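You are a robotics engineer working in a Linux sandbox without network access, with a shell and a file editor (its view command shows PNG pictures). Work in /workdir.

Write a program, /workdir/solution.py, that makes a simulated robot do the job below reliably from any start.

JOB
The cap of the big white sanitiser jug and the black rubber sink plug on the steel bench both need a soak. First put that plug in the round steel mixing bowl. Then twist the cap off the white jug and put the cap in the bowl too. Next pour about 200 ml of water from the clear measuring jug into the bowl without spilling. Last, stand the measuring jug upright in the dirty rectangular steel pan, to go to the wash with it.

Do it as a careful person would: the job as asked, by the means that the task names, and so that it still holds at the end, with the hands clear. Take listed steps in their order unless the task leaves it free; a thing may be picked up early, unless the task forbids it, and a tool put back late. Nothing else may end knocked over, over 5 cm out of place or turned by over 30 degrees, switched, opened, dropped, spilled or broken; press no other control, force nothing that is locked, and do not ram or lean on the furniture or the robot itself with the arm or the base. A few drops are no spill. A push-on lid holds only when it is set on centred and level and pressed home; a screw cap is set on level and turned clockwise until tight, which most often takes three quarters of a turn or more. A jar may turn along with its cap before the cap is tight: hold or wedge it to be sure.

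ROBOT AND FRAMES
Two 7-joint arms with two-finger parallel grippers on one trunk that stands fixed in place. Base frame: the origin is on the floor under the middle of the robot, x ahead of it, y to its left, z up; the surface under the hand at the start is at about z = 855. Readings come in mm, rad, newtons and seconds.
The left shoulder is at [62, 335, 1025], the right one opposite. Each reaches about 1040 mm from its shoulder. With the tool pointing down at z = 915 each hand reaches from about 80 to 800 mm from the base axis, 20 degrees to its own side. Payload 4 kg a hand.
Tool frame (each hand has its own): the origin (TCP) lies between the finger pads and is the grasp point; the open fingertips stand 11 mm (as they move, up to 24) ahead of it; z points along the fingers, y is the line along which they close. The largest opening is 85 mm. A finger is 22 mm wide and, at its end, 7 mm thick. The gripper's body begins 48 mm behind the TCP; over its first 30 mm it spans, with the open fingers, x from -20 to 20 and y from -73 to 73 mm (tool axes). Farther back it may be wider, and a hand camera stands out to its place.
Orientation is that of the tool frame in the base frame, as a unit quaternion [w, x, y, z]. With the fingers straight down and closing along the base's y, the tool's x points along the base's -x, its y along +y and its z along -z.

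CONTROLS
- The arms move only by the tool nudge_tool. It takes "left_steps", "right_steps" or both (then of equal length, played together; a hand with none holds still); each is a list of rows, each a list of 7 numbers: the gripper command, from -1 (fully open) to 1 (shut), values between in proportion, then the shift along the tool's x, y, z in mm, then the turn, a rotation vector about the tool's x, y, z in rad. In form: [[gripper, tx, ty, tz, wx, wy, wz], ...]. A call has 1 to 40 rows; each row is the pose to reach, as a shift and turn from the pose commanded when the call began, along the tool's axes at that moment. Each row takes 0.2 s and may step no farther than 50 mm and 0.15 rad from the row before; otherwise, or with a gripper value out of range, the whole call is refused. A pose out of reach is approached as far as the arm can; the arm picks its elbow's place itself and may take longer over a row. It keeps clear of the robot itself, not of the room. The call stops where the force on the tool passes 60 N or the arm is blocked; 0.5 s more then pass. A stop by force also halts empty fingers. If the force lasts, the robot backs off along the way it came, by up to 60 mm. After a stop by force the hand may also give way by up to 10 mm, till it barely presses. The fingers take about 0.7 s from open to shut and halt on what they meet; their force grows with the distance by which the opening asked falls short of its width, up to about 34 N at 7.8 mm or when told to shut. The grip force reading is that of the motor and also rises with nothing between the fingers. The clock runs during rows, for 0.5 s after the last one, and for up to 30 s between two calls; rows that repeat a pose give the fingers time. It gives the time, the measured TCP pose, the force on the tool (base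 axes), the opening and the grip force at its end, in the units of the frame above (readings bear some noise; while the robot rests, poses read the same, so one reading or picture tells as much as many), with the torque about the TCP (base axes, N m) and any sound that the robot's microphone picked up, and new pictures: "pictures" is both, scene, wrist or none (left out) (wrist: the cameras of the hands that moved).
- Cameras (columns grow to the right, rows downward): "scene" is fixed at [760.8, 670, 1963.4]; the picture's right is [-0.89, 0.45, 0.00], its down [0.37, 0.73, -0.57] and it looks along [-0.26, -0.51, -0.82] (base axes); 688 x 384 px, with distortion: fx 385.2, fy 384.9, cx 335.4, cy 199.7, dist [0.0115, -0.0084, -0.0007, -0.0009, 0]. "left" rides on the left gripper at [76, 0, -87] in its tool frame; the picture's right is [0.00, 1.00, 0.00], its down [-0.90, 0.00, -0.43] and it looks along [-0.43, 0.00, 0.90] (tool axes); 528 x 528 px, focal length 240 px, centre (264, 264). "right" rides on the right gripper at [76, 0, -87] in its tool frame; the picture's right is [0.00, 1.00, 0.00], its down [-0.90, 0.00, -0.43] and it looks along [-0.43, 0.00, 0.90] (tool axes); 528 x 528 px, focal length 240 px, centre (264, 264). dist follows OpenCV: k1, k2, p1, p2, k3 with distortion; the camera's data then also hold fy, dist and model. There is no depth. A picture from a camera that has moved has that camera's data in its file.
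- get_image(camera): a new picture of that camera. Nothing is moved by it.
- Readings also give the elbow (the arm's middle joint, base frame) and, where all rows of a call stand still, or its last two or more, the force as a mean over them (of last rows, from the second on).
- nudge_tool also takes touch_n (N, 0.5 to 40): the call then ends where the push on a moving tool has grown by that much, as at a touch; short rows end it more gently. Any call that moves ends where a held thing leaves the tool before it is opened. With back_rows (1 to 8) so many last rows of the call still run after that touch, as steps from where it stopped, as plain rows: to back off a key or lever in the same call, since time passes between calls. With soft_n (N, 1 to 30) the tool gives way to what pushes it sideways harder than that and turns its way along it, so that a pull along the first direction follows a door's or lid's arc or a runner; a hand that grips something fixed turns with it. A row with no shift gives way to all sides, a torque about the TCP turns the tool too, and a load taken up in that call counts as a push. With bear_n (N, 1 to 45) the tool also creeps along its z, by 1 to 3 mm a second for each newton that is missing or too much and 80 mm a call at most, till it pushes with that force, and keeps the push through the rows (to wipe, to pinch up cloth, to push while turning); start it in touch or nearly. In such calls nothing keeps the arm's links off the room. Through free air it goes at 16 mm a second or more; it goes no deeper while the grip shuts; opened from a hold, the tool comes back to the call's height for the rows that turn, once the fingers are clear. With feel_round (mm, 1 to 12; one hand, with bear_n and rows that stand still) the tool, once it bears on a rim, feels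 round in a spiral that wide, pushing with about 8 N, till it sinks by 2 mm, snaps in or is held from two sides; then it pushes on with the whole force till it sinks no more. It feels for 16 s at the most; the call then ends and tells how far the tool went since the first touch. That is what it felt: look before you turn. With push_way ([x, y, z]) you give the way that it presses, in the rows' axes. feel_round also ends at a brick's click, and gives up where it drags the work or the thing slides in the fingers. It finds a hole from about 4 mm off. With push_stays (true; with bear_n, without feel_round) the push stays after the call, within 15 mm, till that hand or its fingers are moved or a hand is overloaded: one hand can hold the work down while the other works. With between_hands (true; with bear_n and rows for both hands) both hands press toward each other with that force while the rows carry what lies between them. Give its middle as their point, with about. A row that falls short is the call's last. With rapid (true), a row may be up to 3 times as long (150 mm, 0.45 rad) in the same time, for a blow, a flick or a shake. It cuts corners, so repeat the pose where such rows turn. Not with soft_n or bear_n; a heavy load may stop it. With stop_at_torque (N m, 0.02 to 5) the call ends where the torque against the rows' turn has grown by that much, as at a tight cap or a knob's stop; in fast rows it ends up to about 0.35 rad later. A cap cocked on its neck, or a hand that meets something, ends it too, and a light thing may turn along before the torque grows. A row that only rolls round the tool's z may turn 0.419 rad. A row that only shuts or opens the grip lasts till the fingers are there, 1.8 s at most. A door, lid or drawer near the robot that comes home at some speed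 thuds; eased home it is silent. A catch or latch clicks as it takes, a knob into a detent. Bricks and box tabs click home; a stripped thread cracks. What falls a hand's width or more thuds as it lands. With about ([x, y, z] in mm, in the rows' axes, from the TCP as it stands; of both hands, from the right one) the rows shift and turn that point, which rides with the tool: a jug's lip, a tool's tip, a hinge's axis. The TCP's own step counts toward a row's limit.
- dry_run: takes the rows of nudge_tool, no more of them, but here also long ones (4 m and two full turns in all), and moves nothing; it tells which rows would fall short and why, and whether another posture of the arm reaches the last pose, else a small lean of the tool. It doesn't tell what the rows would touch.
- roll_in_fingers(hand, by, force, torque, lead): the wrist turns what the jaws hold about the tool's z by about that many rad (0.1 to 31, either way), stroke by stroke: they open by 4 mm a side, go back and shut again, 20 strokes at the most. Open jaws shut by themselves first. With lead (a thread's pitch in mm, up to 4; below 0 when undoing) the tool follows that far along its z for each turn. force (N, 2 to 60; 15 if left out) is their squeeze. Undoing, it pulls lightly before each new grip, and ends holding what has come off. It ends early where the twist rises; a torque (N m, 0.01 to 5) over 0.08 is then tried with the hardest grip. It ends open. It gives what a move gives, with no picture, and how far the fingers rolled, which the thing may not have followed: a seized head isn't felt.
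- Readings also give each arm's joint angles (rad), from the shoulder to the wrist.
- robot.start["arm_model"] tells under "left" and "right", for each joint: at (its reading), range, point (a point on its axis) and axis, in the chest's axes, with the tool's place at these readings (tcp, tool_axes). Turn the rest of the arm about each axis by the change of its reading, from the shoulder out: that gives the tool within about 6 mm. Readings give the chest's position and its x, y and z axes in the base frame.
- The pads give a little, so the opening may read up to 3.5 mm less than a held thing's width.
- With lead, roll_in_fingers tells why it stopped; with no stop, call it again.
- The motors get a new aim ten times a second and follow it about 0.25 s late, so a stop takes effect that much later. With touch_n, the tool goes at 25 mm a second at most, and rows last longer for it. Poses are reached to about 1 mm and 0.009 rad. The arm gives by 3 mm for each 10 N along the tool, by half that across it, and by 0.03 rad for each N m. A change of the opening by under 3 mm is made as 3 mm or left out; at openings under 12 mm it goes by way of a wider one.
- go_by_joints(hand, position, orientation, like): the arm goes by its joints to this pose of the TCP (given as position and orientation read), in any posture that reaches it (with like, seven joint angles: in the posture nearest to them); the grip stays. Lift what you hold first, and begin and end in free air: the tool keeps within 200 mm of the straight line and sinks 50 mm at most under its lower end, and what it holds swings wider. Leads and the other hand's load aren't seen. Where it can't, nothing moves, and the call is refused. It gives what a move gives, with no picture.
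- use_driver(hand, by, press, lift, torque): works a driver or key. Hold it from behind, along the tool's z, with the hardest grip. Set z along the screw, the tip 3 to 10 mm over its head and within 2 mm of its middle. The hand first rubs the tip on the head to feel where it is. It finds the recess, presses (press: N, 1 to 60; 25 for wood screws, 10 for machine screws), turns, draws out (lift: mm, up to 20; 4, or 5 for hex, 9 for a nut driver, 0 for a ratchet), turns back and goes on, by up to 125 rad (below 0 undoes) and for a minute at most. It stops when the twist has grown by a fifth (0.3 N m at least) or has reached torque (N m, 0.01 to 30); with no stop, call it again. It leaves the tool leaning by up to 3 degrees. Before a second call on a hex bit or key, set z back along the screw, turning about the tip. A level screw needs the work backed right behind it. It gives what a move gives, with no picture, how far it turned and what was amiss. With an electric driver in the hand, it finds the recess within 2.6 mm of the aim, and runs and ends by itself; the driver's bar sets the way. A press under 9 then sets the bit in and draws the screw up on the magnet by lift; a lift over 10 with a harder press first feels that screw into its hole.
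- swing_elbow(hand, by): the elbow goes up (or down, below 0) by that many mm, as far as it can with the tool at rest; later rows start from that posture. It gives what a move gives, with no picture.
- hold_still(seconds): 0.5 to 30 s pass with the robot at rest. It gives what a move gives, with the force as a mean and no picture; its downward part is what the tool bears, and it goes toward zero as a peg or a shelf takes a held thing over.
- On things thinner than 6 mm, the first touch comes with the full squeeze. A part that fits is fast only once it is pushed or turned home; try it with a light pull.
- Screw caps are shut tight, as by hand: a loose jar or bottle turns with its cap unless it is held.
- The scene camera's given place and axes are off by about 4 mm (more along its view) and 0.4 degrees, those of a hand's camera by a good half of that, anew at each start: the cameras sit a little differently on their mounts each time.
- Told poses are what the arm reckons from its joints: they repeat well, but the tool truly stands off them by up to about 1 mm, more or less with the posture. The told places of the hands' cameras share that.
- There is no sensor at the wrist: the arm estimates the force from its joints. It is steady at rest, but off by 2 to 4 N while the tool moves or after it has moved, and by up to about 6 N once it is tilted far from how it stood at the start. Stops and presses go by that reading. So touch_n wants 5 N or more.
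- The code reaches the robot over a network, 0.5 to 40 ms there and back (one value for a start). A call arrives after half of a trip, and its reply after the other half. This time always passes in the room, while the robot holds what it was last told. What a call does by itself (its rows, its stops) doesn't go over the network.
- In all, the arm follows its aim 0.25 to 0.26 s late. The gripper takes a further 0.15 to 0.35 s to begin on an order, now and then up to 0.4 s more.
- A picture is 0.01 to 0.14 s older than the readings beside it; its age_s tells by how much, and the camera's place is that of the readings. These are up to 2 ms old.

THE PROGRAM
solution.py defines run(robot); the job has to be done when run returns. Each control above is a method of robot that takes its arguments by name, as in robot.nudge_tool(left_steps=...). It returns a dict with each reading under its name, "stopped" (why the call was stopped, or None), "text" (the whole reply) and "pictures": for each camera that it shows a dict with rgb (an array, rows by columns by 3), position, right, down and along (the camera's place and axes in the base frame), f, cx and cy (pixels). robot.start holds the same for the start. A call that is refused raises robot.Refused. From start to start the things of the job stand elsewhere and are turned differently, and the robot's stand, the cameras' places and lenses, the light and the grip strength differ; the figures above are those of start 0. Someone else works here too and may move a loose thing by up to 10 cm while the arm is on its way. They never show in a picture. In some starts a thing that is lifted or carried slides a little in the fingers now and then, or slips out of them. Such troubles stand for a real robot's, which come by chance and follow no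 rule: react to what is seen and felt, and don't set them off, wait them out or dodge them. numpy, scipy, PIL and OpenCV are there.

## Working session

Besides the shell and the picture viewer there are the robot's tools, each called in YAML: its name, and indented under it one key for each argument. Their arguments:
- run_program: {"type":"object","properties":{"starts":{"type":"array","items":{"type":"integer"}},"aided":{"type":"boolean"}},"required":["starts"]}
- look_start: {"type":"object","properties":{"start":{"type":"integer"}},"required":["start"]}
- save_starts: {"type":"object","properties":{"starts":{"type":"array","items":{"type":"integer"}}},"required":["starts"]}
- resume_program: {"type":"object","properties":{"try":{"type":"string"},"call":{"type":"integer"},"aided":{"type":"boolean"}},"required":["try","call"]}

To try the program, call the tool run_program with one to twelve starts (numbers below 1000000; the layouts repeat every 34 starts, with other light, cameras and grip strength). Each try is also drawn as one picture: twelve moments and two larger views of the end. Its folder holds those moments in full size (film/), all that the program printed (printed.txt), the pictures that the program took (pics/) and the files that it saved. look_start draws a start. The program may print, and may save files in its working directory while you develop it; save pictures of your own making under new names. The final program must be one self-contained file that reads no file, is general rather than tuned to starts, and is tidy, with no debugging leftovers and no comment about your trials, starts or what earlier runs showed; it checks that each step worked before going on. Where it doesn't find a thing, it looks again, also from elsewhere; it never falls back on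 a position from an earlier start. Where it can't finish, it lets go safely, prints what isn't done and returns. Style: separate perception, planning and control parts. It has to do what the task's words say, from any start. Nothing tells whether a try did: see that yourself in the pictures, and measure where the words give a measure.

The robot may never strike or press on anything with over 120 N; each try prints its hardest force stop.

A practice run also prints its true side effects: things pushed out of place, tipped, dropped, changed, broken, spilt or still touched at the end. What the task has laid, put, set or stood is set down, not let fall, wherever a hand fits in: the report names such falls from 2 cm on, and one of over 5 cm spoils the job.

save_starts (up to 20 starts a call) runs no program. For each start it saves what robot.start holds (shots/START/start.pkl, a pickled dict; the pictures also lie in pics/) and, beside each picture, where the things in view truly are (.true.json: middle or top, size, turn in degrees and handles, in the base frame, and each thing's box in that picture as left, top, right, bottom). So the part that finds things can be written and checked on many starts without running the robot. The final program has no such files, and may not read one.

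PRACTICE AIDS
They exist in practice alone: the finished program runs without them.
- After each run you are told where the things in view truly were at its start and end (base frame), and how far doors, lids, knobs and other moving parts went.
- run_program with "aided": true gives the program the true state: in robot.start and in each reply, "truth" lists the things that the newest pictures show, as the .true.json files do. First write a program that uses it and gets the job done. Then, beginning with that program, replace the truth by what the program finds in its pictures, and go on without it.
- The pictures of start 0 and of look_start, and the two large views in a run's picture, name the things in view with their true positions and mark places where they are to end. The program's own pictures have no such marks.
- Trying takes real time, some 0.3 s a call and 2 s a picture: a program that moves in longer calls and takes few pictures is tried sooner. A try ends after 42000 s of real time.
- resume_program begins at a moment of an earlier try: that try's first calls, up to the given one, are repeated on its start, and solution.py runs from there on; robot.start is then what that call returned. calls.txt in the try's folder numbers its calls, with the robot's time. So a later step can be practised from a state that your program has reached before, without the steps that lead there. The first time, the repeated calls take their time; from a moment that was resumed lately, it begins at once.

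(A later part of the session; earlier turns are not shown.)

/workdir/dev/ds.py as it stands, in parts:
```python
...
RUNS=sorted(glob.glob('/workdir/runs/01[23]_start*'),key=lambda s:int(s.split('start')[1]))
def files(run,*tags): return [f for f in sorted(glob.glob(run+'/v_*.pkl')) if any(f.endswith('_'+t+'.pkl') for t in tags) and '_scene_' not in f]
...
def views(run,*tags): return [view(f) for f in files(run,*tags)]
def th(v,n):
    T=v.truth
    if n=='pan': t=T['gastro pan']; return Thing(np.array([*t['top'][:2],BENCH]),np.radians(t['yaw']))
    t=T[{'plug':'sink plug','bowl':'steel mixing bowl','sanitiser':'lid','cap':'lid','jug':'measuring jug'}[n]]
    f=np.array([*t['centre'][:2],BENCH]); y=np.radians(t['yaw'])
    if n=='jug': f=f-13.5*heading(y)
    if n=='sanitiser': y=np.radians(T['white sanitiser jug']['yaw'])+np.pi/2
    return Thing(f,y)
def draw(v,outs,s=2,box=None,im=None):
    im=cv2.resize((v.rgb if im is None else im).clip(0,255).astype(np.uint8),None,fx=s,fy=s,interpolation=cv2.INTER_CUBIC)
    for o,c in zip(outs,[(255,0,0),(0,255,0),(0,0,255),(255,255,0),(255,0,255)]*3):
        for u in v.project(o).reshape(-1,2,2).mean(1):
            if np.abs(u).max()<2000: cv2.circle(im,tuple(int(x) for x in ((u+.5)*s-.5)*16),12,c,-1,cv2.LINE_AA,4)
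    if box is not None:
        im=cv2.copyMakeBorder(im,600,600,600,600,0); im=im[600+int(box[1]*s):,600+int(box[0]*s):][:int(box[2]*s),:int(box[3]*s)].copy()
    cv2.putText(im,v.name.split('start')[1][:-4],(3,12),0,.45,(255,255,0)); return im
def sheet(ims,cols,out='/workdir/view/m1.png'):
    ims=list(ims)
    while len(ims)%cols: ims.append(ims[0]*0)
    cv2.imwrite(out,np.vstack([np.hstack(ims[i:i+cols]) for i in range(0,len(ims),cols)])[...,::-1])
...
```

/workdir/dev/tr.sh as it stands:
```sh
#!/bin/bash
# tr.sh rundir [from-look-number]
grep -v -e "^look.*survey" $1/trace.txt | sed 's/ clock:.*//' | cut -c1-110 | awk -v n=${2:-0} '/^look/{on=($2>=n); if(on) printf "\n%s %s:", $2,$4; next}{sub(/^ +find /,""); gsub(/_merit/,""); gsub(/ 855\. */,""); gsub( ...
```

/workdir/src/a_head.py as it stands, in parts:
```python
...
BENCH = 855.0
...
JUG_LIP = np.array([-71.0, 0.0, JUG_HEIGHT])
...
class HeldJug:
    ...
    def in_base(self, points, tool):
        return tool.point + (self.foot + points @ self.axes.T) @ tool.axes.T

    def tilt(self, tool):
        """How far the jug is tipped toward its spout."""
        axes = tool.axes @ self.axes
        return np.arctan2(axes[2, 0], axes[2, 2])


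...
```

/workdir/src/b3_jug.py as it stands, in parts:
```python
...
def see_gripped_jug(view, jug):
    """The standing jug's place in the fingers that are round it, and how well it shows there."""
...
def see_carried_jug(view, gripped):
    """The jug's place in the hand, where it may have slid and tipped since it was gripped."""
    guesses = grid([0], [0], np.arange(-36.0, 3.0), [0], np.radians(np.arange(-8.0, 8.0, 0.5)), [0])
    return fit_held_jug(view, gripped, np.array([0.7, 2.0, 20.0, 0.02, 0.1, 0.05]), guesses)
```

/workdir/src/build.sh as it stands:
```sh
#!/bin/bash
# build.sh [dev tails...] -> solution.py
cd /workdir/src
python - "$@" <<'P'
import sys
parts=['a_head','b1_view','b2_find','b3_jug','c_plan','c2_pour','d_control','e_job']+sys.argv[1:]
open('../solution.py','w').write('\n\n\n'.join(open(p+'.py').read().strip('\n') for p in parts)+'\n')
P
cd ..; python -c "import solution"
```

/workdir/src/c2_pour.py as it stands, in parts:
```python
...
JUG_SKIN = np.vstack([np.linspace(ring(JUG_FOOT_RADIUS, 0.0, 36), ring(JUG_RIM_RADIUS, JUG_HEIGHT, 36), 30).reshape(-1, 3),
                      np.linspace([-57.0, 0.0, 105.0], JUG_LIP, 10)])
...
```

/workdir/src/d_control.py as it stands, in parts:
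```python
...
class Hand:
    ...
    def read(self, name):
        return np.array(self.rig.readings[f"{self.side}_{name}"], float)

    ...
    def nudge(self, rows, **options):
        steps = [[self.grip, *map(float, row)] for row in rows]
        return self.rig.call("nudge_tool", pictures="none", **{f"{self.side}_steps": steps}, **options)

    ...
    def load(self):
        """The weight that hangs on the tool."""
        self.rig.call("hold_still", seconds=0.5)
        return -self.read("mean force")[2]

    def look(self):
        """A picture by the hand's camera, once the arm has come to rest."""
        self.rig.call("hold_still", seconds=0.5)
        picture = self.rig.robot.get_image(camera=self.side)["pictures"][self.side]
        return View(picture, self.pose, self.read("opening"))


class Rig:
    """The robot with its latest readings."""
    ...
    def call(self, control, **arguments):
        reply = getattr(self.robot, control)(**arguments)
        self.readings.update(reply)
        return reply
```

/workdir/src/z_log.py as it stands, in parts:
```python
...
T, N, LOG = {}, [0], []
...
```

run_program:
  starts: [1,4,5,13,15,19,20]
  aided: true

```text
start 1: the program ran to its end; ended at 283 s after 166 calls; force stops 0; side effects: measuring jug tipped; spilled 76 ml or g; measuring jug is still touched; something was spilt; picture: runs/017_start1/film.png
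truly, at the start (base frame, mm): sink plug middle [395.0, 519.0, 871.0], turned -123.0 degrees; steel mixing bowl middle [580.0, 83.0, 917.0], turned -90.0 degrees; white sanitiser jug middle [418.0, 331.0, 1001.0], turned -7.0 degrees; lid middle [418.0, 329.0, 1143.0], turned -7.0 degrees; measuring jug middle [500.0, -178.0, 927.0], turned -32.0 degrees; gastro pan top [583.0, -490.0, 859.0], turned -170.0 degrees
truly, at the end (base frame, mm): sink plug middle [572.0, 63.0, 878.0], turned 158.0 degrees; steel mixing bowl middle [574.0, 70.0, 917.0], turned -91.0 degrees; white sanitiser jug middle [418.0, 329.0, 1001.0], turned -22.0 degrees; lid middle [572.0, 106.0, 874.0], turned -168.0 degrees; measuring jug middle [693.0, -183.0, 1105.0], turned -163.0 degrees; scouring pad middle [750.0, -77.0, 860.0], turned -90.0 degrees; sanitiser pump middle [931.0, 40.0, 1074.0], slid to -0.0 (shut 0.0, open 20.0); steam pan middle [583.0, -490.0, 905.0], turned -170.0 degrees; box of nitrile gloves middle [940.0, -170.0, 1443.0], turned -90.0 degrees; steel scourer middle [790.0, 63.0, 872.0], turned -90.0 degrees; worn grey pad middle [915.0, -317.0, 858.0], turned -90.0 degrees; sanitiser bottle middle [950.0, 40.0, 947.0], turned -90.0 degrees
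truly, parts that move: sanitiser pump slides from 0 (shut) to 20 (open) mm: -0 at the start, -0 to -0 on the way, -0 at the end; dish soap pump slides from 0 (shut) to 20 (open) mm: -0 at the start, -0 to -0 on the way, -0 at the end; utensil drawer slides from 0 (shut) to 400 (open) mm: 0 at the start, 0 to 0 on the way, 0 at the end; towel drawer slides from 0 (shut) to 400 (open) mm: 0 at the start, 0 to 0 on the way, 0 at the end; cutlery drawer slides from 0 (shut) to 400 (open) mm: 0 at the start, 0 to 0 on the way, 0 at the end
42.125 283.497879067102 83.49787906710202 74.99791537557422 (np.float64(14.5), np.float64(0.4796221255269688))
dump at [ 630. -200.  855.] 141.42947796165026
Done.

start 4: the program ran to its end; ended at 273 s after 147 calls; force stops 0; side effects: measuring jug tipped; spilled 121 ml or g; measuring jug is still touched; something was spilt; picture: runs/017_start4/film.png
truly, at the start (base frame, mm): sink plug middle [497.0, 699.0, 871.0], turned -95.0 degrees; steel mixing bowl middle [476.0, 44.0, 917.0], turned 138.0 degrees; white sanitiser jug middle [595.0, 528.0, 1001.0], turned -2.0 degrees; lid middle [595.0, 526.0, 1143.0], turned -2.0 degrees; measuring jug middle [452.0, -265.0, 927.0], turned -96.0 degrees; gastro pan top [710.0, -339.0, 859.0], turned -90.0 degrees; steam pan middle [710.0, -339.0, 905.0], turned -90.0 degrees
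truly, at the end (base frame, mm): sink plug middle [481.0, 9.0, 875.0], turned -113.0 degrees; steel mixing bowl middle [480.0, 12.0, 917.0], turned 140.0 degrees; white sanitiser jug middle [595.0, 528.0, 1001.0], turned -2.0 degrees; lid middle [455.0, -18.0, 874.0], turned 147.0 degrees; measuring jug middle [696.0, -86.0, 1105.0], turned -153.0 degrees; scouring pad middle [750.0, -19.0, 860.0], turned -90.0 degrees; sanitiser pump middle [931.0, 90.0, 1074.0], slid to -0.0 (shut 0.0, open 20.0); steam pan middle [710.0, -339.0, 905.0], turned -90.0 degrees; steel scourer middle [790.0, 121.0, 872.0], turned -90.0 degrees; box of nitrile gloves middle [940.0, -120.0, 1443.0], turned -90.0 degrees; sanitiser bottle middle [950.0, 90.0, 947.0], turned -90.0 degrees; worn grey pad middle [915.0, -259.0, 858.0], turned -90.0 degrees
truly, parts that move: utensil drawer slides from 0 (shut) to 400 (open) mm: 0 at the start, 0 to 0 on the way, 0 at the end; towel drawer slides from 0 (shut) to 400 (open) mm: 0 at the start, 0 to 0 on the way, 0 at the end; cutlery drawer slides from 0 (shut) to 400 (open) mm: 0 at the start, 0 to 0 on the way, 0 at the end; dish soap pump slides from 0 (shut) to 20 (open) mm: -0 at the start, -0 to -0 on the way, -0 at the end; sanitiser pump slides from 0 (shut) to 20 (open) mm: -0 at the start, -0 to -0 on the way, -0 at the end
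48.5 335.1065073169313 135.1065073169313 71.37935441909072 (np.float64(18.9375), np.float64(0.5435933216592101))
dump at [ 630. -110.  855.] 65.45095330782362
Done.

start 5: the program ran to its end; ended at 212 s after 122 calls; force stops 0; side effects: measuring jug tipped; spilled 266 ml or g; measuring jug was dropped, not set down; something was spilt; picture: runs/017_start5/film.png
truly, at the start (base frame, mm): sink plug middle [377.0, 620.0, 871.0], turned -94.0 degrees; steel mixing bowl middle [448.0, 149.0, 917.0], turned -90.0 degrees; white sanitiser jug middle [477.0, 434.0, 1001.0], turned -125.0 degrees; lid middle [475.0, 435.0, 1143.0], turned -125.0 degrees; measuring jug middle [381.0, -108.0, 927.0], turned -172.0 degrees; gastro pan top [608.0, -433.0, 859.0], turned -40.0 degrees; steam pan middle [608.0, -433.0, 905.0], turned -40.0 degrees
truly, at the end (base frame, mm): sink plug middle [448.0, 147.0, 875.0], turned -162.0 degrees; steel mixing bowl middle [448.0, 149.0, 917.0], turned -90.0 degrees; white sanitiser jug middle [477.0, 434.0, 1001.0], turned -125.0 degrees; lid middle [413.0, 165.0, 874.0], turned -2.0 degrees; gastro pan top [608.0, -433.0, 859.0], turned -40.0 degrees
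truly, parts that move: utensil drawer slides from 0 (shut) to 400 (open) mm: 0 at the start, 0 to 0 on the way, 0 at the end; towel drawer slides from 0 (shut) to 400 (open) mm: 0 at the start, 0 to 0 on the way, 0 at the end; cutlery drawer slides from 0 (shut) to 400 (open) mm: 0 at the start, 0 to 0 on the way, 0 at the end
Stopped: the measuring jug slipped out of the hand. Not done: pour the water; stand the measuring jug in the pan.

start 13: the program ran to its end; ended at 271 s after 149 calls; force stops 0; side effects: measuring jug tipped; spilled 122 ml or g; measuring jug is still touched; something was spilt; picture: runs/017_start13/film.png
truly, at the start (base frame, mm): sink plug middle [392.0, 657.0, 871.0], turned 90.0 degrees; steel mixing bowl middle [472.0, 104.0, 917.0], turned -8.0 degrees; white sanitiser jug middle [452.0, 364.0, 1001.0], turned 57.0 degrees; lid middle [454.0, 363.0, 1143.0], turned 57.0 degrees; measuring jug middle [562.0, -195.0, 927.0], turned -128.0 degrees; gastro pan top [642.0, -512.0, 859.0], turned 161.0 degrees
truly, at the end (base frame, mm): sink plug middle [471.0, 100.0, 877.0], turned 13.0 degrees; steel mixing bowl middle [471.0, 104.0, 917.0], turned -9.0 degrees; white sanitiser jug middle [452.0, 364.0, 1001.0], turned 57.0 degrees; lid middle [441.0, 130.0, 874.0], turned -154.0 degrees; measuring jug middle [702.0, -152.0, 1105.0], turned -162.0 degrees; gastro pan top [642.0, -512.0, 859.0], turned 161.0 degrees; scouring pad middle [750.0, -105.0, 860.0], turned -90.0 degrees; sanitiser pump middle [931.0, 40.0, 1074.0], slid to -0.0 (shut 0.0, open 20.0); steel scourer middle [790.0, 35.0, 872.0], turned -90.0 degrees; box of nitrile gloves middle [940.0, -170.0, 1443.0], turned -90.0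 degrees; sanitiser bottle middle [950.0, 40.0, 947.0], turned -90.0 degrees; worn grey pad middle [915.0, -345.0, 858.0], turned -90.0 degrees; steam pan middle [642.0, -512.0, 905.0], turned 161.0 degrees
truly, parts that move: utensil drawer slides from 0 (shut) to 400 (open) mm: 0 at the start, 0 to 0 on the way, 0 at the end; towel drawer slides from 0 (shut) to 400 (open) mm: 0 at the start, 0 to 0 on the way, 0 at the end; cutlery drawer slides from 0 (shut) to 400 (open) mm: 0 at the start, 0 to 0 on the way, 0 at the end; dish soap pump slides from 0 (shut) to 20 (open) mm: -0 at the start, -0 to -0 on the way, -0 at the end; sanitiser pump slides from 0 (shut) to 20 (open) mm: -0 at the start, -0 to -0 on the way, -0 at the end
48.8125 337.65873391852136 137.65873391852136 71.21447397081316 (np.float64(20.3125), np.float64(0.6120321946594703))
dump at [ 630. -170.  855.] 161.4803462499832
Done.

start 15: the program ran to its end; ended at 276 s after 160 calls; force stops 0; side effects: measuring jug tipped; spilled 123 ml or g; measuring jug is still touched; something was spilt; picture: runs/017_start15/film.png
truly, at the start (base frame, mm): sink plug middle [455.0, 660.0, 871.0], turned -167.0 degrees; steel mixing bowl middle [580.0, 96.0, 917.0], turned -90.0 degrees; white sanitiser jug middle [596.0, 335.0, 1001.0], turned 98.0 degrees; lid middle [598.0, 335.0, 1143.0], turned 98.0 degrees; measuring jug middle [366.0, 26.0, 927.0], turned 97.0 degrees; gastro pan top [677.0, -479.0, 859.0], turned -106.0 degrees; steam pan middle [677.0, -479.0, 905.0], turned -106.0 degrees
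truly, at the end (base frame, mm): sink plug middle [575.0, 99.0, 877.0], turned 138.0 degrees; steel mixing bowl middle [579.0, 97.0, 917.0], turned -90.0 degrees; white sanitiser jug middle [596.0, 335.0, 1001.0], turned 99.0 degrees; lid middle [539.0, 92.0, 877.0], turned -120.0 degrees; measuring jug middle [698.0, -148.0, 1102.0], turned -174.0 degrees; gastro pan top [677.0, -479.0, 859.0], turned -106.0 degrees; scouring pad middle [750.0, -64.0, 860.0], turned -90.0 degrees; sanitiser pump middle [931.0, 40.0, 1074.0], slid to -0.0 (shut 0.0, open 20.0); steel scourer middle [790.0, 76.0, 872.0], turned -90.0 degrees; box of nitrile gloves middle [940.0, -170.0, 1443.0], turned -90.0 degrees; steam pan middle [677.0, -479.0, 905.0], turned -106.0 degrees; sanitiser bottle middle [950.0, 40.0, 947.0], turned -90.0 degrees; worn grey pad middle [915.0, -304.0, 858.0], turned -90.0 degrees
truly, parts that move: sanitiser pump slides from 0 (shut) to 20 (open) mm: -0 at the start, -0 to -0 on the way, -0 at the end; dish soap pump slides from 0 (shut) to 20 (open) mm: -0 at the start, -0 to -0 on the way, -0 at the end; utensil drawer slides from 0 (shut) to 400 (open) mm: 0 at the start, 0 to 0 on the way, 0 at the end; towel drawer slides from 0 (shut) to 400 (open) mm: 0 at the start, 0 to 0 on the way, 0 at the end
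49.375 342.2580283629869 142.25802836298692 70.91891900148724 (np.float64(21.75), np.float64(0.5174822135740639))
dump at [ 630. -170.  855.] 117.64638411504336
Done.

start 19: the program ran to its end; ended at 272 s after 147 calls; force stops 0; side effects: measuring jug tipped; spilled 72 ml or g; measuring jug is still touched; something was spilt; picture: runs/017_start19/film.png
truly, at the start (base frame, mm): sink plug middle [355.0, 665.0, 871.0], turned 3.0 degrees; steel mixing bowl middle [519.0, 107.0, 917.0], turned -17.0 degrees; white sanitiser jug middle [475.0, 405.0, 1001.0], turned -116.0 degrees; lid middle [473.0, 406.0, 1143.0], turned -116.0 degrees; measuring jug middle [521.0, -188.0, 927.0], turned 150.0 degrees; gastro pan top [594.0, -521.0, 859.0], turned 7.0 degrees; steam pan middle [594.0, -521.0, 905.0], turned 7.0 degrees
truly, at the end (base frame, mm): sink plug middle [524.0, 105.0, 877.0], turned -70.0 degrees; steel mixing bowl middle [521.0, 107.0, 917.0], turned -17.0 degrees; white sanitiser jug middle [475.0, 405.0, 1001.0], turned -116.0 degrees; lid middle [489.0, 115.0, 874.0], turned 5.0 degrees; measuring jug middle [699.0, -173.0, 1104.0], turned -175.0 degrees; scouring pad middle [750.0, -79.0, 860.0], turned -90.0 degrees; sanitiser pump middle [931.0, 40.0, 1074.0], slid to -0.0 (shut 0.0, open 20.0); steel scourer middle [790.0, 61.0, 872.0], turned -90.0 degrees; box of nitrile gloves middle [940.0, -170.0, 1443.0], turned -90.0 degrees; steam pan middle [594.0, -521.0, 905.0], turned 6.0 degrees; sanitiser bottle middle [950.0, 40.0, 947.0], turned -90.0 degrees
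truly, parts that move: utensil drawer slides from 0 (shut) to 400 (open) mm: 0 at the start, 0 to 0 on the way, 0 at the end; dish soap pump slides from 0 (shut) to 20 (open) mm: -0 at the start, -0 to -0 on the way, -0 at the end; towel drawer slides from 0 (shut) to 400 (open) mm: 0 at the start, 0 to 0 on the way, 0 at the end; cutlery drawer slides from 0 (shut) to 400 (open) mm: 0 at the start, 0 to 0 on the way, 0 at the end; sanitiser pump slides from 0 (shut) to 20 (open) mm: -0 at the start, -0 to -0 on the way, -0 at the end
40.9375 273.9804726192991 73.98047261929912 75.74303039551276 (np.float64(10.3125), np.float64(0.6606876483779874))
dump at [ 630. -190.  855.] 156.2158305607245
Done.

start 20: the program ran to its end; ended at 269 s after 147 calls; force stops 0; side effects: measuring jug tipped; spilled 85 ml or g; measuring jug is still touched; something was spilt; picture: runs/017_start20/film.png
truly, at the start (base frame, mm): sink plug middle [364.0, 674.0, 871.0], turned 167.0 degrees; steel mixing bowl middle [530.0, 103.0, 917.0], turned -90.0 degrees; white sanitiser jug middle [376.0, 362.0, 1001.0], turned -38.0 degrees; lid middle [375.0, 360.0, 1143.0], turned -38.0 degrees; measuring jug middle [461.0, -138.0, 927.0], turned 159.0 degrees; gastro pan top [579.0, -447.0, 859.0], turned 59.0 degrees; steam pan middle [579.0, -447.0, 905.0], turned 59.0 degrees
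truly, at the end (base frame, mm): sink plug middle [512.0, 86.0, 887.0], turned 94.0 degrees; steel mixing bowl middle [528.0, 102.0, 917.0], turned -90.0 degrees; white sanitiser jug middle [376.0, 362.0, 1001.0], turned -38.0 degrees; lid middle [572.0, 112.0, 881.0], turned 139.0 degrees; measuring jug middle [699.0, -127.0, 1107.0], turned -152.0 degrees; sanitiser pump middle [881.0, 40.0, 1074.0], slid to -0.0 (shut 0.0, open 20.0); scouring pad middle [700.0, -57.0, 860.0], turned -90.0 degrees; box of nitrile gloves middle [890.0, -170.0, 1443.0], turned -90.0 degrees; steel scourer middle [740.0, 83.0, 872.0], turned -90.0 degrees; sanitiser bottle middle [900.0, 40.0, 947.0], turned -90.0 degrees; worn grey pad middle [865.0, -297.0, 858.0], turned -90.0 degrees; steam pan middle [579.0, -447.0, 905.0], turned 59.0 degrees; funnel middle [890.0, 40.0, 1472.0], turned -90.0 degrees; dish soap pump middle [881.0, 200.0, 1074.0], slid to -0.0 (shut 0.0, open 20.0)
truly, parts that move: sanitiser pump slides from 0 (shut) to 20 (open) mm: -0 at the start, -0 to -0 on the way, -0 at the end; dish soap pump slides from 0 (shut) to 20 (open) mm: -0 at the start, -0 to -0 on the way, -0 at the end; utensil drawer slides from 0 (shut) to 400 (open) mm: 0 at the start, 0 to 0 on the way, 0 at the end; cutlery drawer slides from 0 (shut) to 400 (open) mm: 0 at the start, 0 to 0 on the way, 0 at the end
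43.4375 294.05212095318313 94.05212095318313 74.20794313544904 (np.float64(12.1875), np.float64(0.6262681287730734))
dump at [ 630. -150.  855.] 120.44665016833221
Done.
```

```bash
cd /workdir; dev/tr.sh runs/017_start5 16; tail -22 runs/017_start5/calls.txt | tr '\n' ';'; cat > dev/tl.py <<'E'
import sys,glob,pickle
# tl.py rundir : print truth changes over the looks
last={}
for f in sorted(glob.glob(sys.argv[1]+'/v_*.pkl')):
    d=pickle.load(open(f,'rb')); T=d['truth']; out=[]
    for n in sys.argv[2:] or ('steel mixing bowl','white sanitiser jug','measuring jug','sink plug','lid'):
        if n not in T: continue
        c=([int(x) for x in T[n]['centre']],int(T[n]['yaw']),T[n]['tilt'])
        if c!=last.get(n): out.append(f'{n.split()[-2] if " " in n else n} {c}')
        last[n]=c
    if out: print(f.split('/')[-1][2:-4],d['state']['clock'],'; '.join(out))
E
echo; for s in 4 1; do python dev/tl.py runs/017_start$s 'steel mixing bowl' 'white sanitiser jug'; done; python dev/tl.py runs/017_start5 'measuring jug'
```

```text
16 centre_on_neck: sanitiser [473.25 435.05] 0.0 0.53;
17 centre_on_neck: sanitiser [475.12 436.55] 0.0 0.64;
18 inspect:
19 inspect:
20 inspect:
21 inspect:
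22 inspect: round_jug [ 393.25 -103.44 ] 0.0 0.48; jug [ 392.88 -104. ] 187.05 0.58;  level 41.06 0.67;
23 pick_up: jug [ 393.06 -106.25 ] 186.61 0.59;
24 pick_up:  held [-1.48 1.25 -0.8 ] sag 0.1 tilt -0.25 true 0 0.61;
25 pick_up:  held [ 0.7 -1.73 0.44] sag -0.1 tilt -0.49 true 0 0.62;  stop 206.0 stopped in row 7 (right hand): the held thing left the tool; the commanded pose is now the measur;  short right [ 319.7 -112.6 1102.3] [ 0.24 0.09 -0.5 1.59 0.04 1.48 0.95]; left_position: [309.0, 440.0, 1308.6]; left_orientation: [-0.001, 0.975, -0.002, 0.222]; left_wrist_force: [1.5, -0.6, -1.1]; left_moment: [-0.19, 0.21, -0.23]; left_opening: 85.2; left_finger_force: 0.0; left_joint angles: [-1.525, -0.305, -0.37, 1.307, -0.543, 1.876, 0.934]; left_elbow: [48.;
101 181.5 s get_image;102 182.9 s nudge_tool;103 183.9 s hold_still;104 183.9 s get_image;105 184.9 s nudge_tool;106 185.9 s hold_still;107 185.9 s get_image;108 190.4 s nudge_tool;109 191.5 s nudge_tool;110 192.5 s hold_still;111 192.5 s get_image;112 197.5 s nudge_tool;113 198.5 s hold_still;114 198.5 s get_image;115 201.6 s nudge_tool;116 202.6 s hold_still;117 202.6 s get_image;118 206.0 s nudge_tool;119 206.7 s nudge_tool;120 207.4 s nudge_tool;121 208.7 s nudge_tool;122 212.0 s nudge_tool;
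000_left_survey 19.1 mixing ([476, 44, 917], 138, 0); sanitiser ([595, 528, 1001], -2, 0)
031_right_pour_to-check_grip 244.4 mixing ([474, 43, 917], 137, 0)
032_right_pour_to-check_grip 248.4 mixing ([480, 12, 918], 140, 0)
033_right_carry-check_grip 259.8 mixing ([480, 12, 917], 140, 0)
000_left_survey 17.0 mixing ([580, 83, 917], -90, 0); sanitiser ([418, 331, 1001], -7, 0)
013_left_set_in_bowl-stays 130.6 sanitiser ([418, 331, 1001], -6, 0)
019_left_centre_on_neck 178.5 sanitiser ([418, 329, 1001], -22, 0)
035_right_pour_to-check_grip 255.5 mixing ([574, 73, 919], -91, 2)
036_right_pour_to-check_grip 259.8 mixing ([574, 70, 917], -91, 0)
000_left_survey 16.9 measuring ([381, -108, 927], -172, 0)
025_right_pick_up 202.6 measuring ([377, -106, 928], -170, 0)
```

```bash
cd /workdir; cat > dev/t21.py <<'E'
import sys,re; sys.path.insert(0,'/workdir/dev')
from ds import *
for run in sorted(glob.glob('/workdir/runs/01[4567]_start*'),key=lambda s:(int(s.split('start')[1]),s)):
    f=[x for x in files(run,'pick_up') if 'right' in x]
    if not f: continue
    d=pickle.load(open(f[-1],'rb')); st=d['state']
    H=re.findall(r'held \[(.*?)\] sag (\S+) tilt \S+ true (\S+)',open(run+'/trace.txt').read())[2:]
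    o=[]
    for a,b,c in H:
        a=[float(x) for x in a.split()]; o.append(f"{a[2]+54*np.radians(float(b)):.0f}/{-float(b):.1f}")
    cg=files(run,'carry-check_grip'); s2=pickle.load(open(cg[0],'rb'))['state'] if cg else st
    print(run[-11:],'F',st['right_finger_force'],s2['right_finger_force'],'open',st['right_opening'],s2['right_opening'],' '.join(o))
E
python dev/t21.py; python - <<'E'
import cv2,glob,numpy as np
fs=sorted(glob.glob('/workdir/runs/017_start5/film/*'))[-3:]; print(fs)
im=cv2.imread('/workdir/runs/017_start5/film.png')[600:]
a=[cv2.resize(cv2.imread(f),(400,400)) for f in sorted(glob.glob('/workdir/runs/017_start5/pics/*right.png'))[-3:]]
cv2.imwrite('/workdir/view/m1.png',np.vstack([im[:,:1200],np.hstack(a)]))
E
```

```text
/015_start1 F 30.8 29.1 open 49.6 48.7 1/2.2 2/1.9 1/1.3 3/1.8
/017_start1 F 30.3 29.3 open 49.3 48.7 -1/1.3 -1/1.7 1/2.5 -1/1.7 0/1.2 -0/2.0 -1/1.8 -1/1.6
/014_start2 F 27.3 27.1 open 49.2 48.8 2/0.3 -0/0.3 0/0.6
/015_start2 F 28.8 27.5 open 49.2 48.8 3/2.6 2/2.7 2/2.5 3/3.5
/014_start3 F 32.5 32.0 open 49.2 48.8 0/1.3 1/1.4 1/1.0
/015_start3 F 32.2 32.1 open 49.2 48.8 1/0.8 1/0.8 -0/1.1 7/5.8
/014_start4 F 35.1 33.7 open 49.1 48.9 -0/0.8 -0/0.7 1/1.3
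/015_start4 F 34.7 35.2 open 49.1 48.9 -0/0.6 -2/1.0 -1/0.6 1/2.0
/017_start4 F 34.7 34.5 open 49.1 48.9 -1/1.9 0/1.5 -1/0.5 1/1.4 1/1.6 2/1.2 1/1.6 2/1.2
/015_start5 F 31.9 32.0 open 48.8 48.8 0/0.5 0/0.3 -1/0.8 -1/2.0
/017_start5 F 32.6 32.6 open 48.8 48.8 
/014_start9 F 37.6 37.7 open 48.8 48.8 -0/0.5 -0/0.4 1/1.9
/015_start9 F 38.1 37.5 open 49.1 48.8 -1/0.6 -1/0.6 2/0.6 3/2.5
014_start13 F 34.9 35.7 open 49.2 48.8 0/0.5 1/0.5 -0/0.3
015_start13 F 34.3 34.1 open 49.2 48.8 1/0.6 1/0.7 1/0.7 1/0.2
017_start13 F 34.8 34.3 open 49.2 48.8 0/0.8 2/1.7 1/0.5 3/1.6 4/1.7 2/1.1 2/1.7 1/0.4
015_start14 F 26.9 27.1 open 49.1 48.9 -0/0.6 -1/0.6 -0/1.1 0/0.5
015_start15 F 36.0 33.7 open 49.3 49.0 -0/1.6 -0/1.7 -0/1.6 2/2.8
016_start15 F 35.7 33.3 open 49.6 49.0 -0/1.1 1/1.6 1/1.8 2/2.1 1/1.5 3/1.4 1/1.2 0/1.2
017_start15 F 35.5 35.2 open 49.3 49.0 -0/0.5 -0/1.1 1/1.2 1/1.1 0/0.9 1/1.3 1/1.2 1/1.1
015_start18 F 28.1 27.1 open 49.1 48.9 3/3.8 3/3.7 3/2.8 3/2.9
014_start19 F 25.5 25.1 open 49.3 48.7 -0/0.9 -0/0.8 -0/0.8
015_start19 F 26.0 24.9 open 49.6 48.7 -0/1.2 -0/1.2 -0/1.4 -0/1.2
017_start19 F 25.9 24.5 open 49.3 48.7 1/1.4 -2/0.5 -3/-0.1 0/1.2 3/1.7 1/1.2 -1/0.8 -2/0.9
015_start20 F 31.6 29.8 open 49.6 48.7 2/1.8 2/1.7 1/3.1 2/3.5
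016_start20 F 31.1 30.8 open 49.3 48.7 3/3.5 9/3.6 12/4.0 8/3.8 3/4.0 0/3.9 2/3.3 7/4.2
017_start20 F 31.3 30.3 open 49.3 48.7 1/1.5 -1/0.4 -2/0.6 0/1.4 1/1.2 0/1.6 -2/0.5 -0/0.9
['/workdir/runs/017_start5/film/09_160s.png', '/workdir/runs/017_start5/film/10_190s.png', '/workdir/runs/017_start5/film/11_212s.png']
```

View /workdir/view/m1.png

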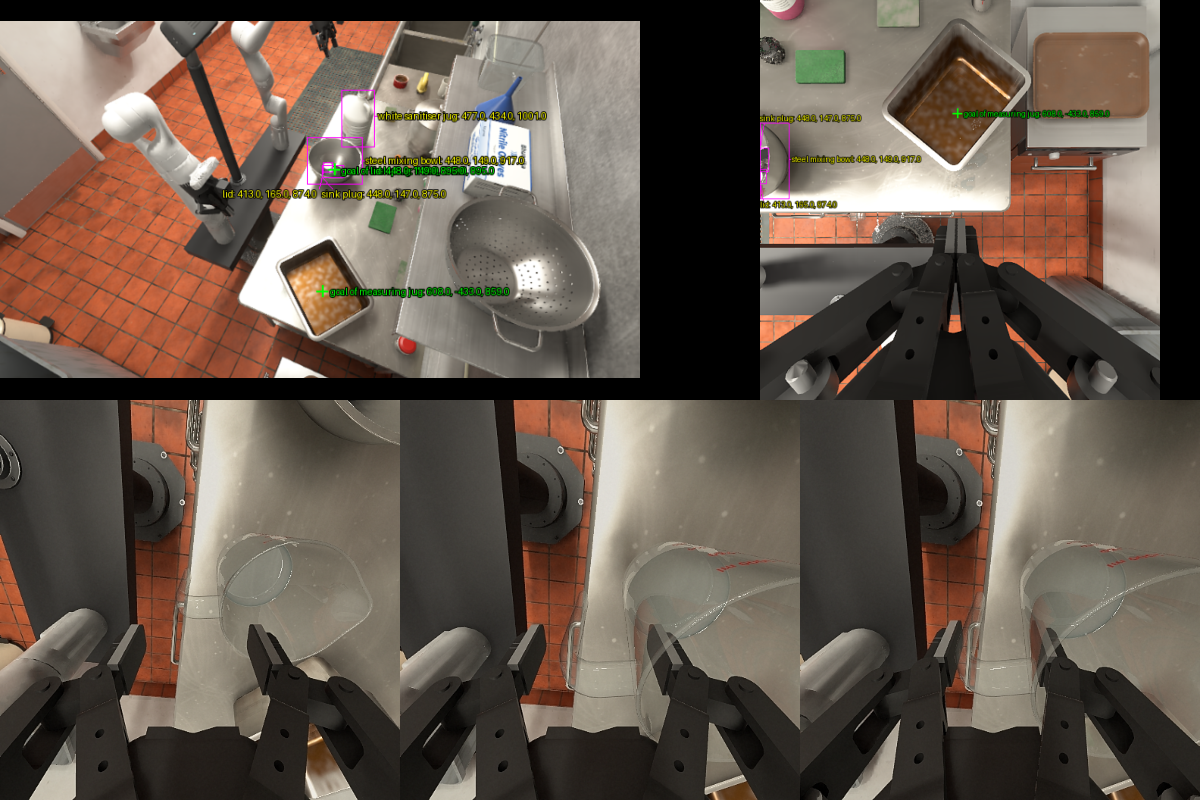

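```bash
cd /workdir; cat > src/z_slip.py <<'E'
def run(robot):
    rig = Rig(robot); R = rig.right; R.grip = 1.0
    rig.call('hold_still', seconds=0.5)
    for i in range(8):
        r = R.nudge([[0, 0, -18., 0, 0, 0]])
        v = R.look(); j = T['measuring jug']
        print(r['clock'], r['right_position'], r['right_opening'], r['right_finger_force'], r['right_wrist_force'][2], np.round(np.array(j['centre']) - r['right_position']), j['tilt'], r['stopped'])
        if r['stopped']: break
E
src/build.sh z_log z_slip
```

```text
(no output)
```

resume_program:
  try: "017_start5"
  call: 117
  aided: true

```text
start 5: the program ran to its end; ended at 211 s after 13 calls; force stops 0; side effects: measuring jug tipped; spilled 265 ml or g; measuring jug was dropped, not set down; something was spilt; picture: runs/018_start5/film.png
truly, at the start (base frame, mm): sink plug middle [377.0, 620.0, 871.0], turned -94.0 degrees; steel mixing bowl middle [448.0, 149.0, 917.0], turned -90.0 degrees; white sanitiser jug middle [477.0, 434.0, 1001.0], turned -125.0 degrees; lid middle [475.0, 435.0, 1143.0], turned -125.0 degrees; measuring jug middle [381.0, -108.0, 927.0], turned -172.0 degrees; gastro pan top [608.0, -433.0, 859.0], turned -40.0 degrees; steam pan middle [608.0, -433.0, 905.0], turned -40.0 degrees
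truly, at the end (base frame, mm): sink plug middle [448.0, 147.0, 875.0], turned -162.0 degrees; steel mixing bowl middle [448.0, 149.0, 917.0], turned -90.0 degrees; white sanitiser jug middle [477.0, 434.0, 1001.0], turned -125.0 degrees; lid middle [413.0, 165.0, 874.0], turned -2.0 degrees; measuring jug middle [320.0, -68.0, 65.0], turned -41.0 degrees; gastro pan top [608.0, -433.0, 859.0], turned -40.0 degrees
truly, parts that move: utensil drawer slides from 0 (shut) to 400 (open) mm: 0 at the start, 0 to 0 on the way, 0 at the end; towel drawer slides from 0 (shut) to 400 (open) mm: 0 at the start, 0 to 0 on the way, 0 at the end; cutlery drawer slides from 0 (shut) to 400 (open) mm: 0 at the start, 0 to 0 on the way, 0 at the end
204.3 [315.3, -113.5, 989.2] 48.8 31.7 -4.4 [ 61.   8. -46.] 1 None
206.2 [315.8, -113.2, 1007.6] 48.8 31.5 -3.1 [ 60.   7. -47.] 1 None
208.0 [315.8, -113.1, 1025.2] 48.8 31.9 -5.6 [ 60.   7. -46.] 1 None
210.3 [316.6, -113.0, 1042.9] 15.9 1.8 1.0 [   3.   45. -978.] 75 stopped in row 1 (right hand): the held thing left the tool; the commanded pose is now the measured one
```

```bash
cd /workdir; cat dev/slip.py | head -30; python - <<'E'
import sys; sys.path.insert(0,'/workdir/dev')
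from ds import *
for run in RUNS:
    o=[]
    for tag in ('jug_held','jug_rolled','pan_over'):
        f=[x for x in files(run,tag) if 'right' in x]
        if not f: continue
        d=pickle.load(open(f[0],'rb')); s=d['state']; j=d['truth']['measuring jug']
        o.append(f"{tag} dz {j['centre'][2]-s['right_position'][2]:.0f} tilt {j['tilt']} open {s['right_opening']} z {s['right_position'][2]:.0f}")
    print(run[-11:],s['right_finger_force'],' | '.join(o))
E
grep -n "JUG_GRIP\|jug_held" runs/012_start5/solution.py | head
```

```text
import sys,glob,pickle,numpy as np
from scipy.spatial.transform import Rotation as R
for d in sys.argv[1:]:
    print(d)
    for f in sorted(glob.glob(d+'/v_*right*.pkl')):
        if not any(t in f for t in('jug_at','jug_held','jug_rolled','pan_over')): continue
        v=pickle.load(open(f,'rb')); s=v['state']; t=v['truth']['measuring jug']
        A=R.from_quat(np.roll(s['right_orientation'],-1)).as_matrix(); p=np.array(s['right_position'])
        print('  ',f.split('/')[-1][12:-4].ljust(11),np.round(A.T@(np.array(t['centre'])-p),1),'tilt',t['tilt'],'dyaw',round((t['yaw']-np.degrees(np.arctan2(A[1,1],A[0,1]))+180)%360-180),'open',s['right_opening'],'gf',s['right_finger_force'],'t',s['clock'])
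print(t)
p=v['pic']; print({k:p[k] for k in p if k!='rgb'}); print(A.T@(p['position']-np.array(s['right_position'])),A.T@p['along'])
/012_start1 30.6 jug_held dz -54 tilt 1 open 48.7 z 1129 | jug_rolled dz -54 tilt 1 open 48.7 z 1130 | pan_over dz -54 tilt 1 open 48.7 z 1121
/012_start2 23.3 jug_held dz -56 tilt 1 open 48.8 z 1130 | jug_rolled dz -69 tilt 5 open 48.0 z 1132 | pan_over dz -72 tilt 5 open 46.8 z 1122
/012_start3 31.4 jug_held dz -56 tilt 1 open 48.4 z 1130 | jug_rolled dz -61 tilt 3 open 48.4 z 1131 | pan_over dz -60 tilt 3 open 48.4 z 1120
/012_start4 35.0 jug_held dz -55 tilt 0 open 48.9 z 1129 | jug_rolled dz -56 tilt 1 open 48.9 z 1131 | pan_over dz -55 tilt 1 open 48.9 z 1122
/012_start5 31.6 jug_held dz -55 tilt 0 open 48.8 z 1129 | jug_rolled dz -61 tilt 4 open 48.4 z 1133 | pan_over dz -60 tilt 4 open 48.4 z 1120
/012_start6 39.9 jug_held dz -55 tilt 0 open 48.8 z 1130 | jug_rolled dz -60 tilt 6 open 48.8 z 1132 | pan_over dz -64 tilt 5 open 48.0 z 1118
/012_start7 28.9 jug_held dz -56 tilt 0 open 48.7 z 1130 | jug_rolled dz -54 tilt 1 open 48.7 z 1130 | pan_over dz -51 tilt 4 open 48.7 z 1121
/012_start8 31.7 jug_held dz -54 tilt 1 open 49.0 z 1130 | jug_rolled dz -55 tilt 1 open 49.0 z 1132 | pan_over dz -54 tilt 1 open 49.0 z 1122
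/013_start9 37.2 jug_held dz -46 tilt 2 open 48.8 z 1130 | jug_rolled dz -46 tilt 1 open 48.8 z 1120 | pan_over dz -46 tilt 1 open 48.8 z 1111
013_start10 25.6 jug_held dz -46 tilt 1 open 48.8 z 1130 | jug_rolled dz -45 tilt 1 open 48.8 z 1120 | pan_over dz -45 tilt 1 open 48.8 z 1111
013_start11 31.2 jug_held dz -45 tilt 2 open 48.8 z 1129 | jug_rolled dz -46 tilt 2 open 48.8 z 1120 | pan_over dz -46 tilt 2 open 48.8 z 1109
013_start12 43.2 jug_held dz -45 tilt 2 open 48.8 z 1129 | jug_rolled dz -44 tilt 1 open 48.8 z 1120 | pan_over dz -45 tilt 1 open 48.8 z 1111
013_start13 34.7 jug_held dz -46 tilt 2 open 48.8 z 1130 | jug_rolled dz -44 tilt 1 open 48.8 z 1119 | pan_over dz -44 tilt 1 open 48.8 z 1110
013_start14 26.8 jug_held dz -45 tilt 2 open 48.9 z 1130 | jug_rolled dz -44 tilt 1 open 48.9 z 1119 | pan_over dz -45 tilt 1 open 48.9 z 1110
013_start15 34.1 jug_held dz -46 tilt 2 open 49.0 z 1130 | jug_rolled dz -45 tilt 1 open 49.0 z 1121 | pan_over dz -45 tilt 1 open 49.0 z 1109
013_start16 33.7 jug_held dz -46 tilt 2 open 48.6 z 1130 | jug_rolled dz -46 tilt 2 open 48.6 z 1119 | pan_over dz -46 tilt 2 open 48.6 z 1110
013_start17 40.5 jug_held dz -46 tilt 1 open 48.8 z 1129 | jug_rolled dz -46 tilt 1 open 48.8 z 1122 | pan_over dz -45 tilt 0 open 48.8 z 1111
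013_start18 26.2 jug_held dz -47 tilt 2 open 48.9 z 1130 | jug_rolled dz -53 tilt 4 open 48.9 z 1119 | pan_over dz -58 tilt 5 open 48.4 z 1110
013_start19 25.0 jug_held dz -46 tilt 2 open 48.7 z 1130 | jug_rolled dz -45 tilt 1 open 48.7 z 1119 | pan_over dz -46 tilt 1 open 48.7 z 1110
013_start20 30.0 jug_held dz -46 tilt 2 open 48.7 z 1130 | jug_rolled dz -46 tilt 2 open 48.7 z 1120 | pan_over dz -46 tilt 2 open 48.7 z 1110
218:JUG_GRIP = np.array([78.0, 0.0, 127.0])
219:JUG_GRIP_WIDTH = 49.0
224:    point = jug.at(JUG_GRIP[2]) + JUG_GRIP[0] * heading(jug.yaw)
450:    ok(R.rise(1130,step=15),'jlift',R); snap('right','jug_held')
```

```bash
cd /workdir; cat > dev/t19.py <<'E'
import sys; sys.path.insert(0,'/workdir/dev')
from ds import *
ims=[]
for s in (4,1):
    run=f'/workdir/runs/017_start{s}'
    v0=[v for v in views(run,'pick_up') if 'right' in v.name][-1]; g,_=see_gripped_jug(v0,th(v0,'jug'))
    for v in views(run,'pour_to-check_grip')+views(run,'carry-check_grip')[3:4]:
        h,c=see_carried_jug(v,g); b=th(v,'bowl').foot; skin=h.in_base(JUG_SKIN,v.tool)
        gap=np.hypot(np.hypot(*(skin[:,:2]-b[:2]).T)-126,skin[:,2]-BENCH-121).min()-4
        print(s,v.name[-28:],round(np.degrees(h.tilt(v.tool)),1),round(c,2),'gap',round(gap,1),'lip',(h.in_base(JUG_LIP,v.tool)-b).round(),v.state['right_wrist_force'],[(v.truth[n]['centre'],v.truth[n]['tilt']) for n in ('sink plug','lid')])
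        ims.append(draw(v,[],0.75))
sheet(ims,4)
E
python dev/t19.py; grep -c "" runs/017_start4/calls.txt; grep -i -e sound -e thud runs/017_start4/trace.txt | head -3;  python - <<'E'
import pickle,glob
for f in sorted(glob.glob('/workdir/runs/017_start4/v_03*')):
    s=pickle.load(open(f,'rb'))['state']; print({k:v for k,v in s.items() if 'sound' in k or 'hear' in k},end='')
print(s.keys())
E
```

```text
4 right_pour_to-check_grip.pkl 57.6 0.56 gap 13.7 lip [ 49.  39. 163.] [2.1, -1.8, -5.5] [([475.0, 47.0, 875.0], 0), ([443.0, 68.0, 875.0], 2)]
4 right_pour_to-check_grip.pkl 69.1 0.46 gap 14.9 lip [ 48.  39. 149.] [-0.6, -2.1, -4.4] [([477.0, 41.0, 877.0], 1), ([446.0, 67.0, 874.0], 1)]
4 right_pour_to-check_grip.pkl 71.1 0.48 gap 18.8 lip [ 41.  70. 145.] [0.1, -2.5, -4.4] [([481.0, 9.0, 876.0], 0), ([455.0, -18.0, 874.0], 0)]
4 3_right_carry-check_grip.pkl 0.2 0.58 gap 93.3 lip [ -79. -309.  309.] [1.0, -0.1, -2.8] [([481.0, 9.0, 875.0], 0), ([455.0, -18.0, 874.0], 0)]
1 right_pour_to-check_grip.pkl 58.3 0.49 gap 14.2 lip [ 34.  47. 165.] [2.2, -0.5, -4.3] [([581.0, 87.0, 875.0], 0), ([544.0, 99.0, 874.0], 0)]
1 right_pour_to-check_grip.pkl 72.0 0.47 gap 17.6 lip [ 42.  60. 145.] [0.2, 1.7, -1.0] [([570.0, 64.0, 883.0], 6), ([545.0, 112.0, 891.0], 111)]
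1 right_pour_to-check_grip.pkl 76.0 0.45 gap 16.2 lip [ 42.  63. 139.] [2.0, -0.5, -1.8] [([572.0, 63.0, 878.0], 3), ([572.0, 106.0, 874.0], 177)]
1 7_right_carry-check_grip.pkl 0.1 0.58 gap 84.1 lip [-132. -294.  305.] [-1.9, 1.3, -3.6] [([572.0, 63.0, 878.0], 3), ([572.0, 106.0, 874.0], 177)]
147
{}{}{}{}{}dict_keys(['stopped', 'clock', 'left_position', 'left_orientation', 'left_wrist_force', 'left_moment', 'left_opening', 'left_finger_force', 'left_joint angles', 'left_elbow', 'right_position', 'right_orientation', 'right_wrist_force', 'right_moment', 'right_opening', 'right_finger_force', 'right_joint angles', 'right_elbow', 'chest position', 'chest axes', 'arm_model', "left joints allow a turn about the tool's z of", 'left_mean force', 'right_mean force', "right joints allow a turn about the tool's z of", 'left_still pressing with'])
```

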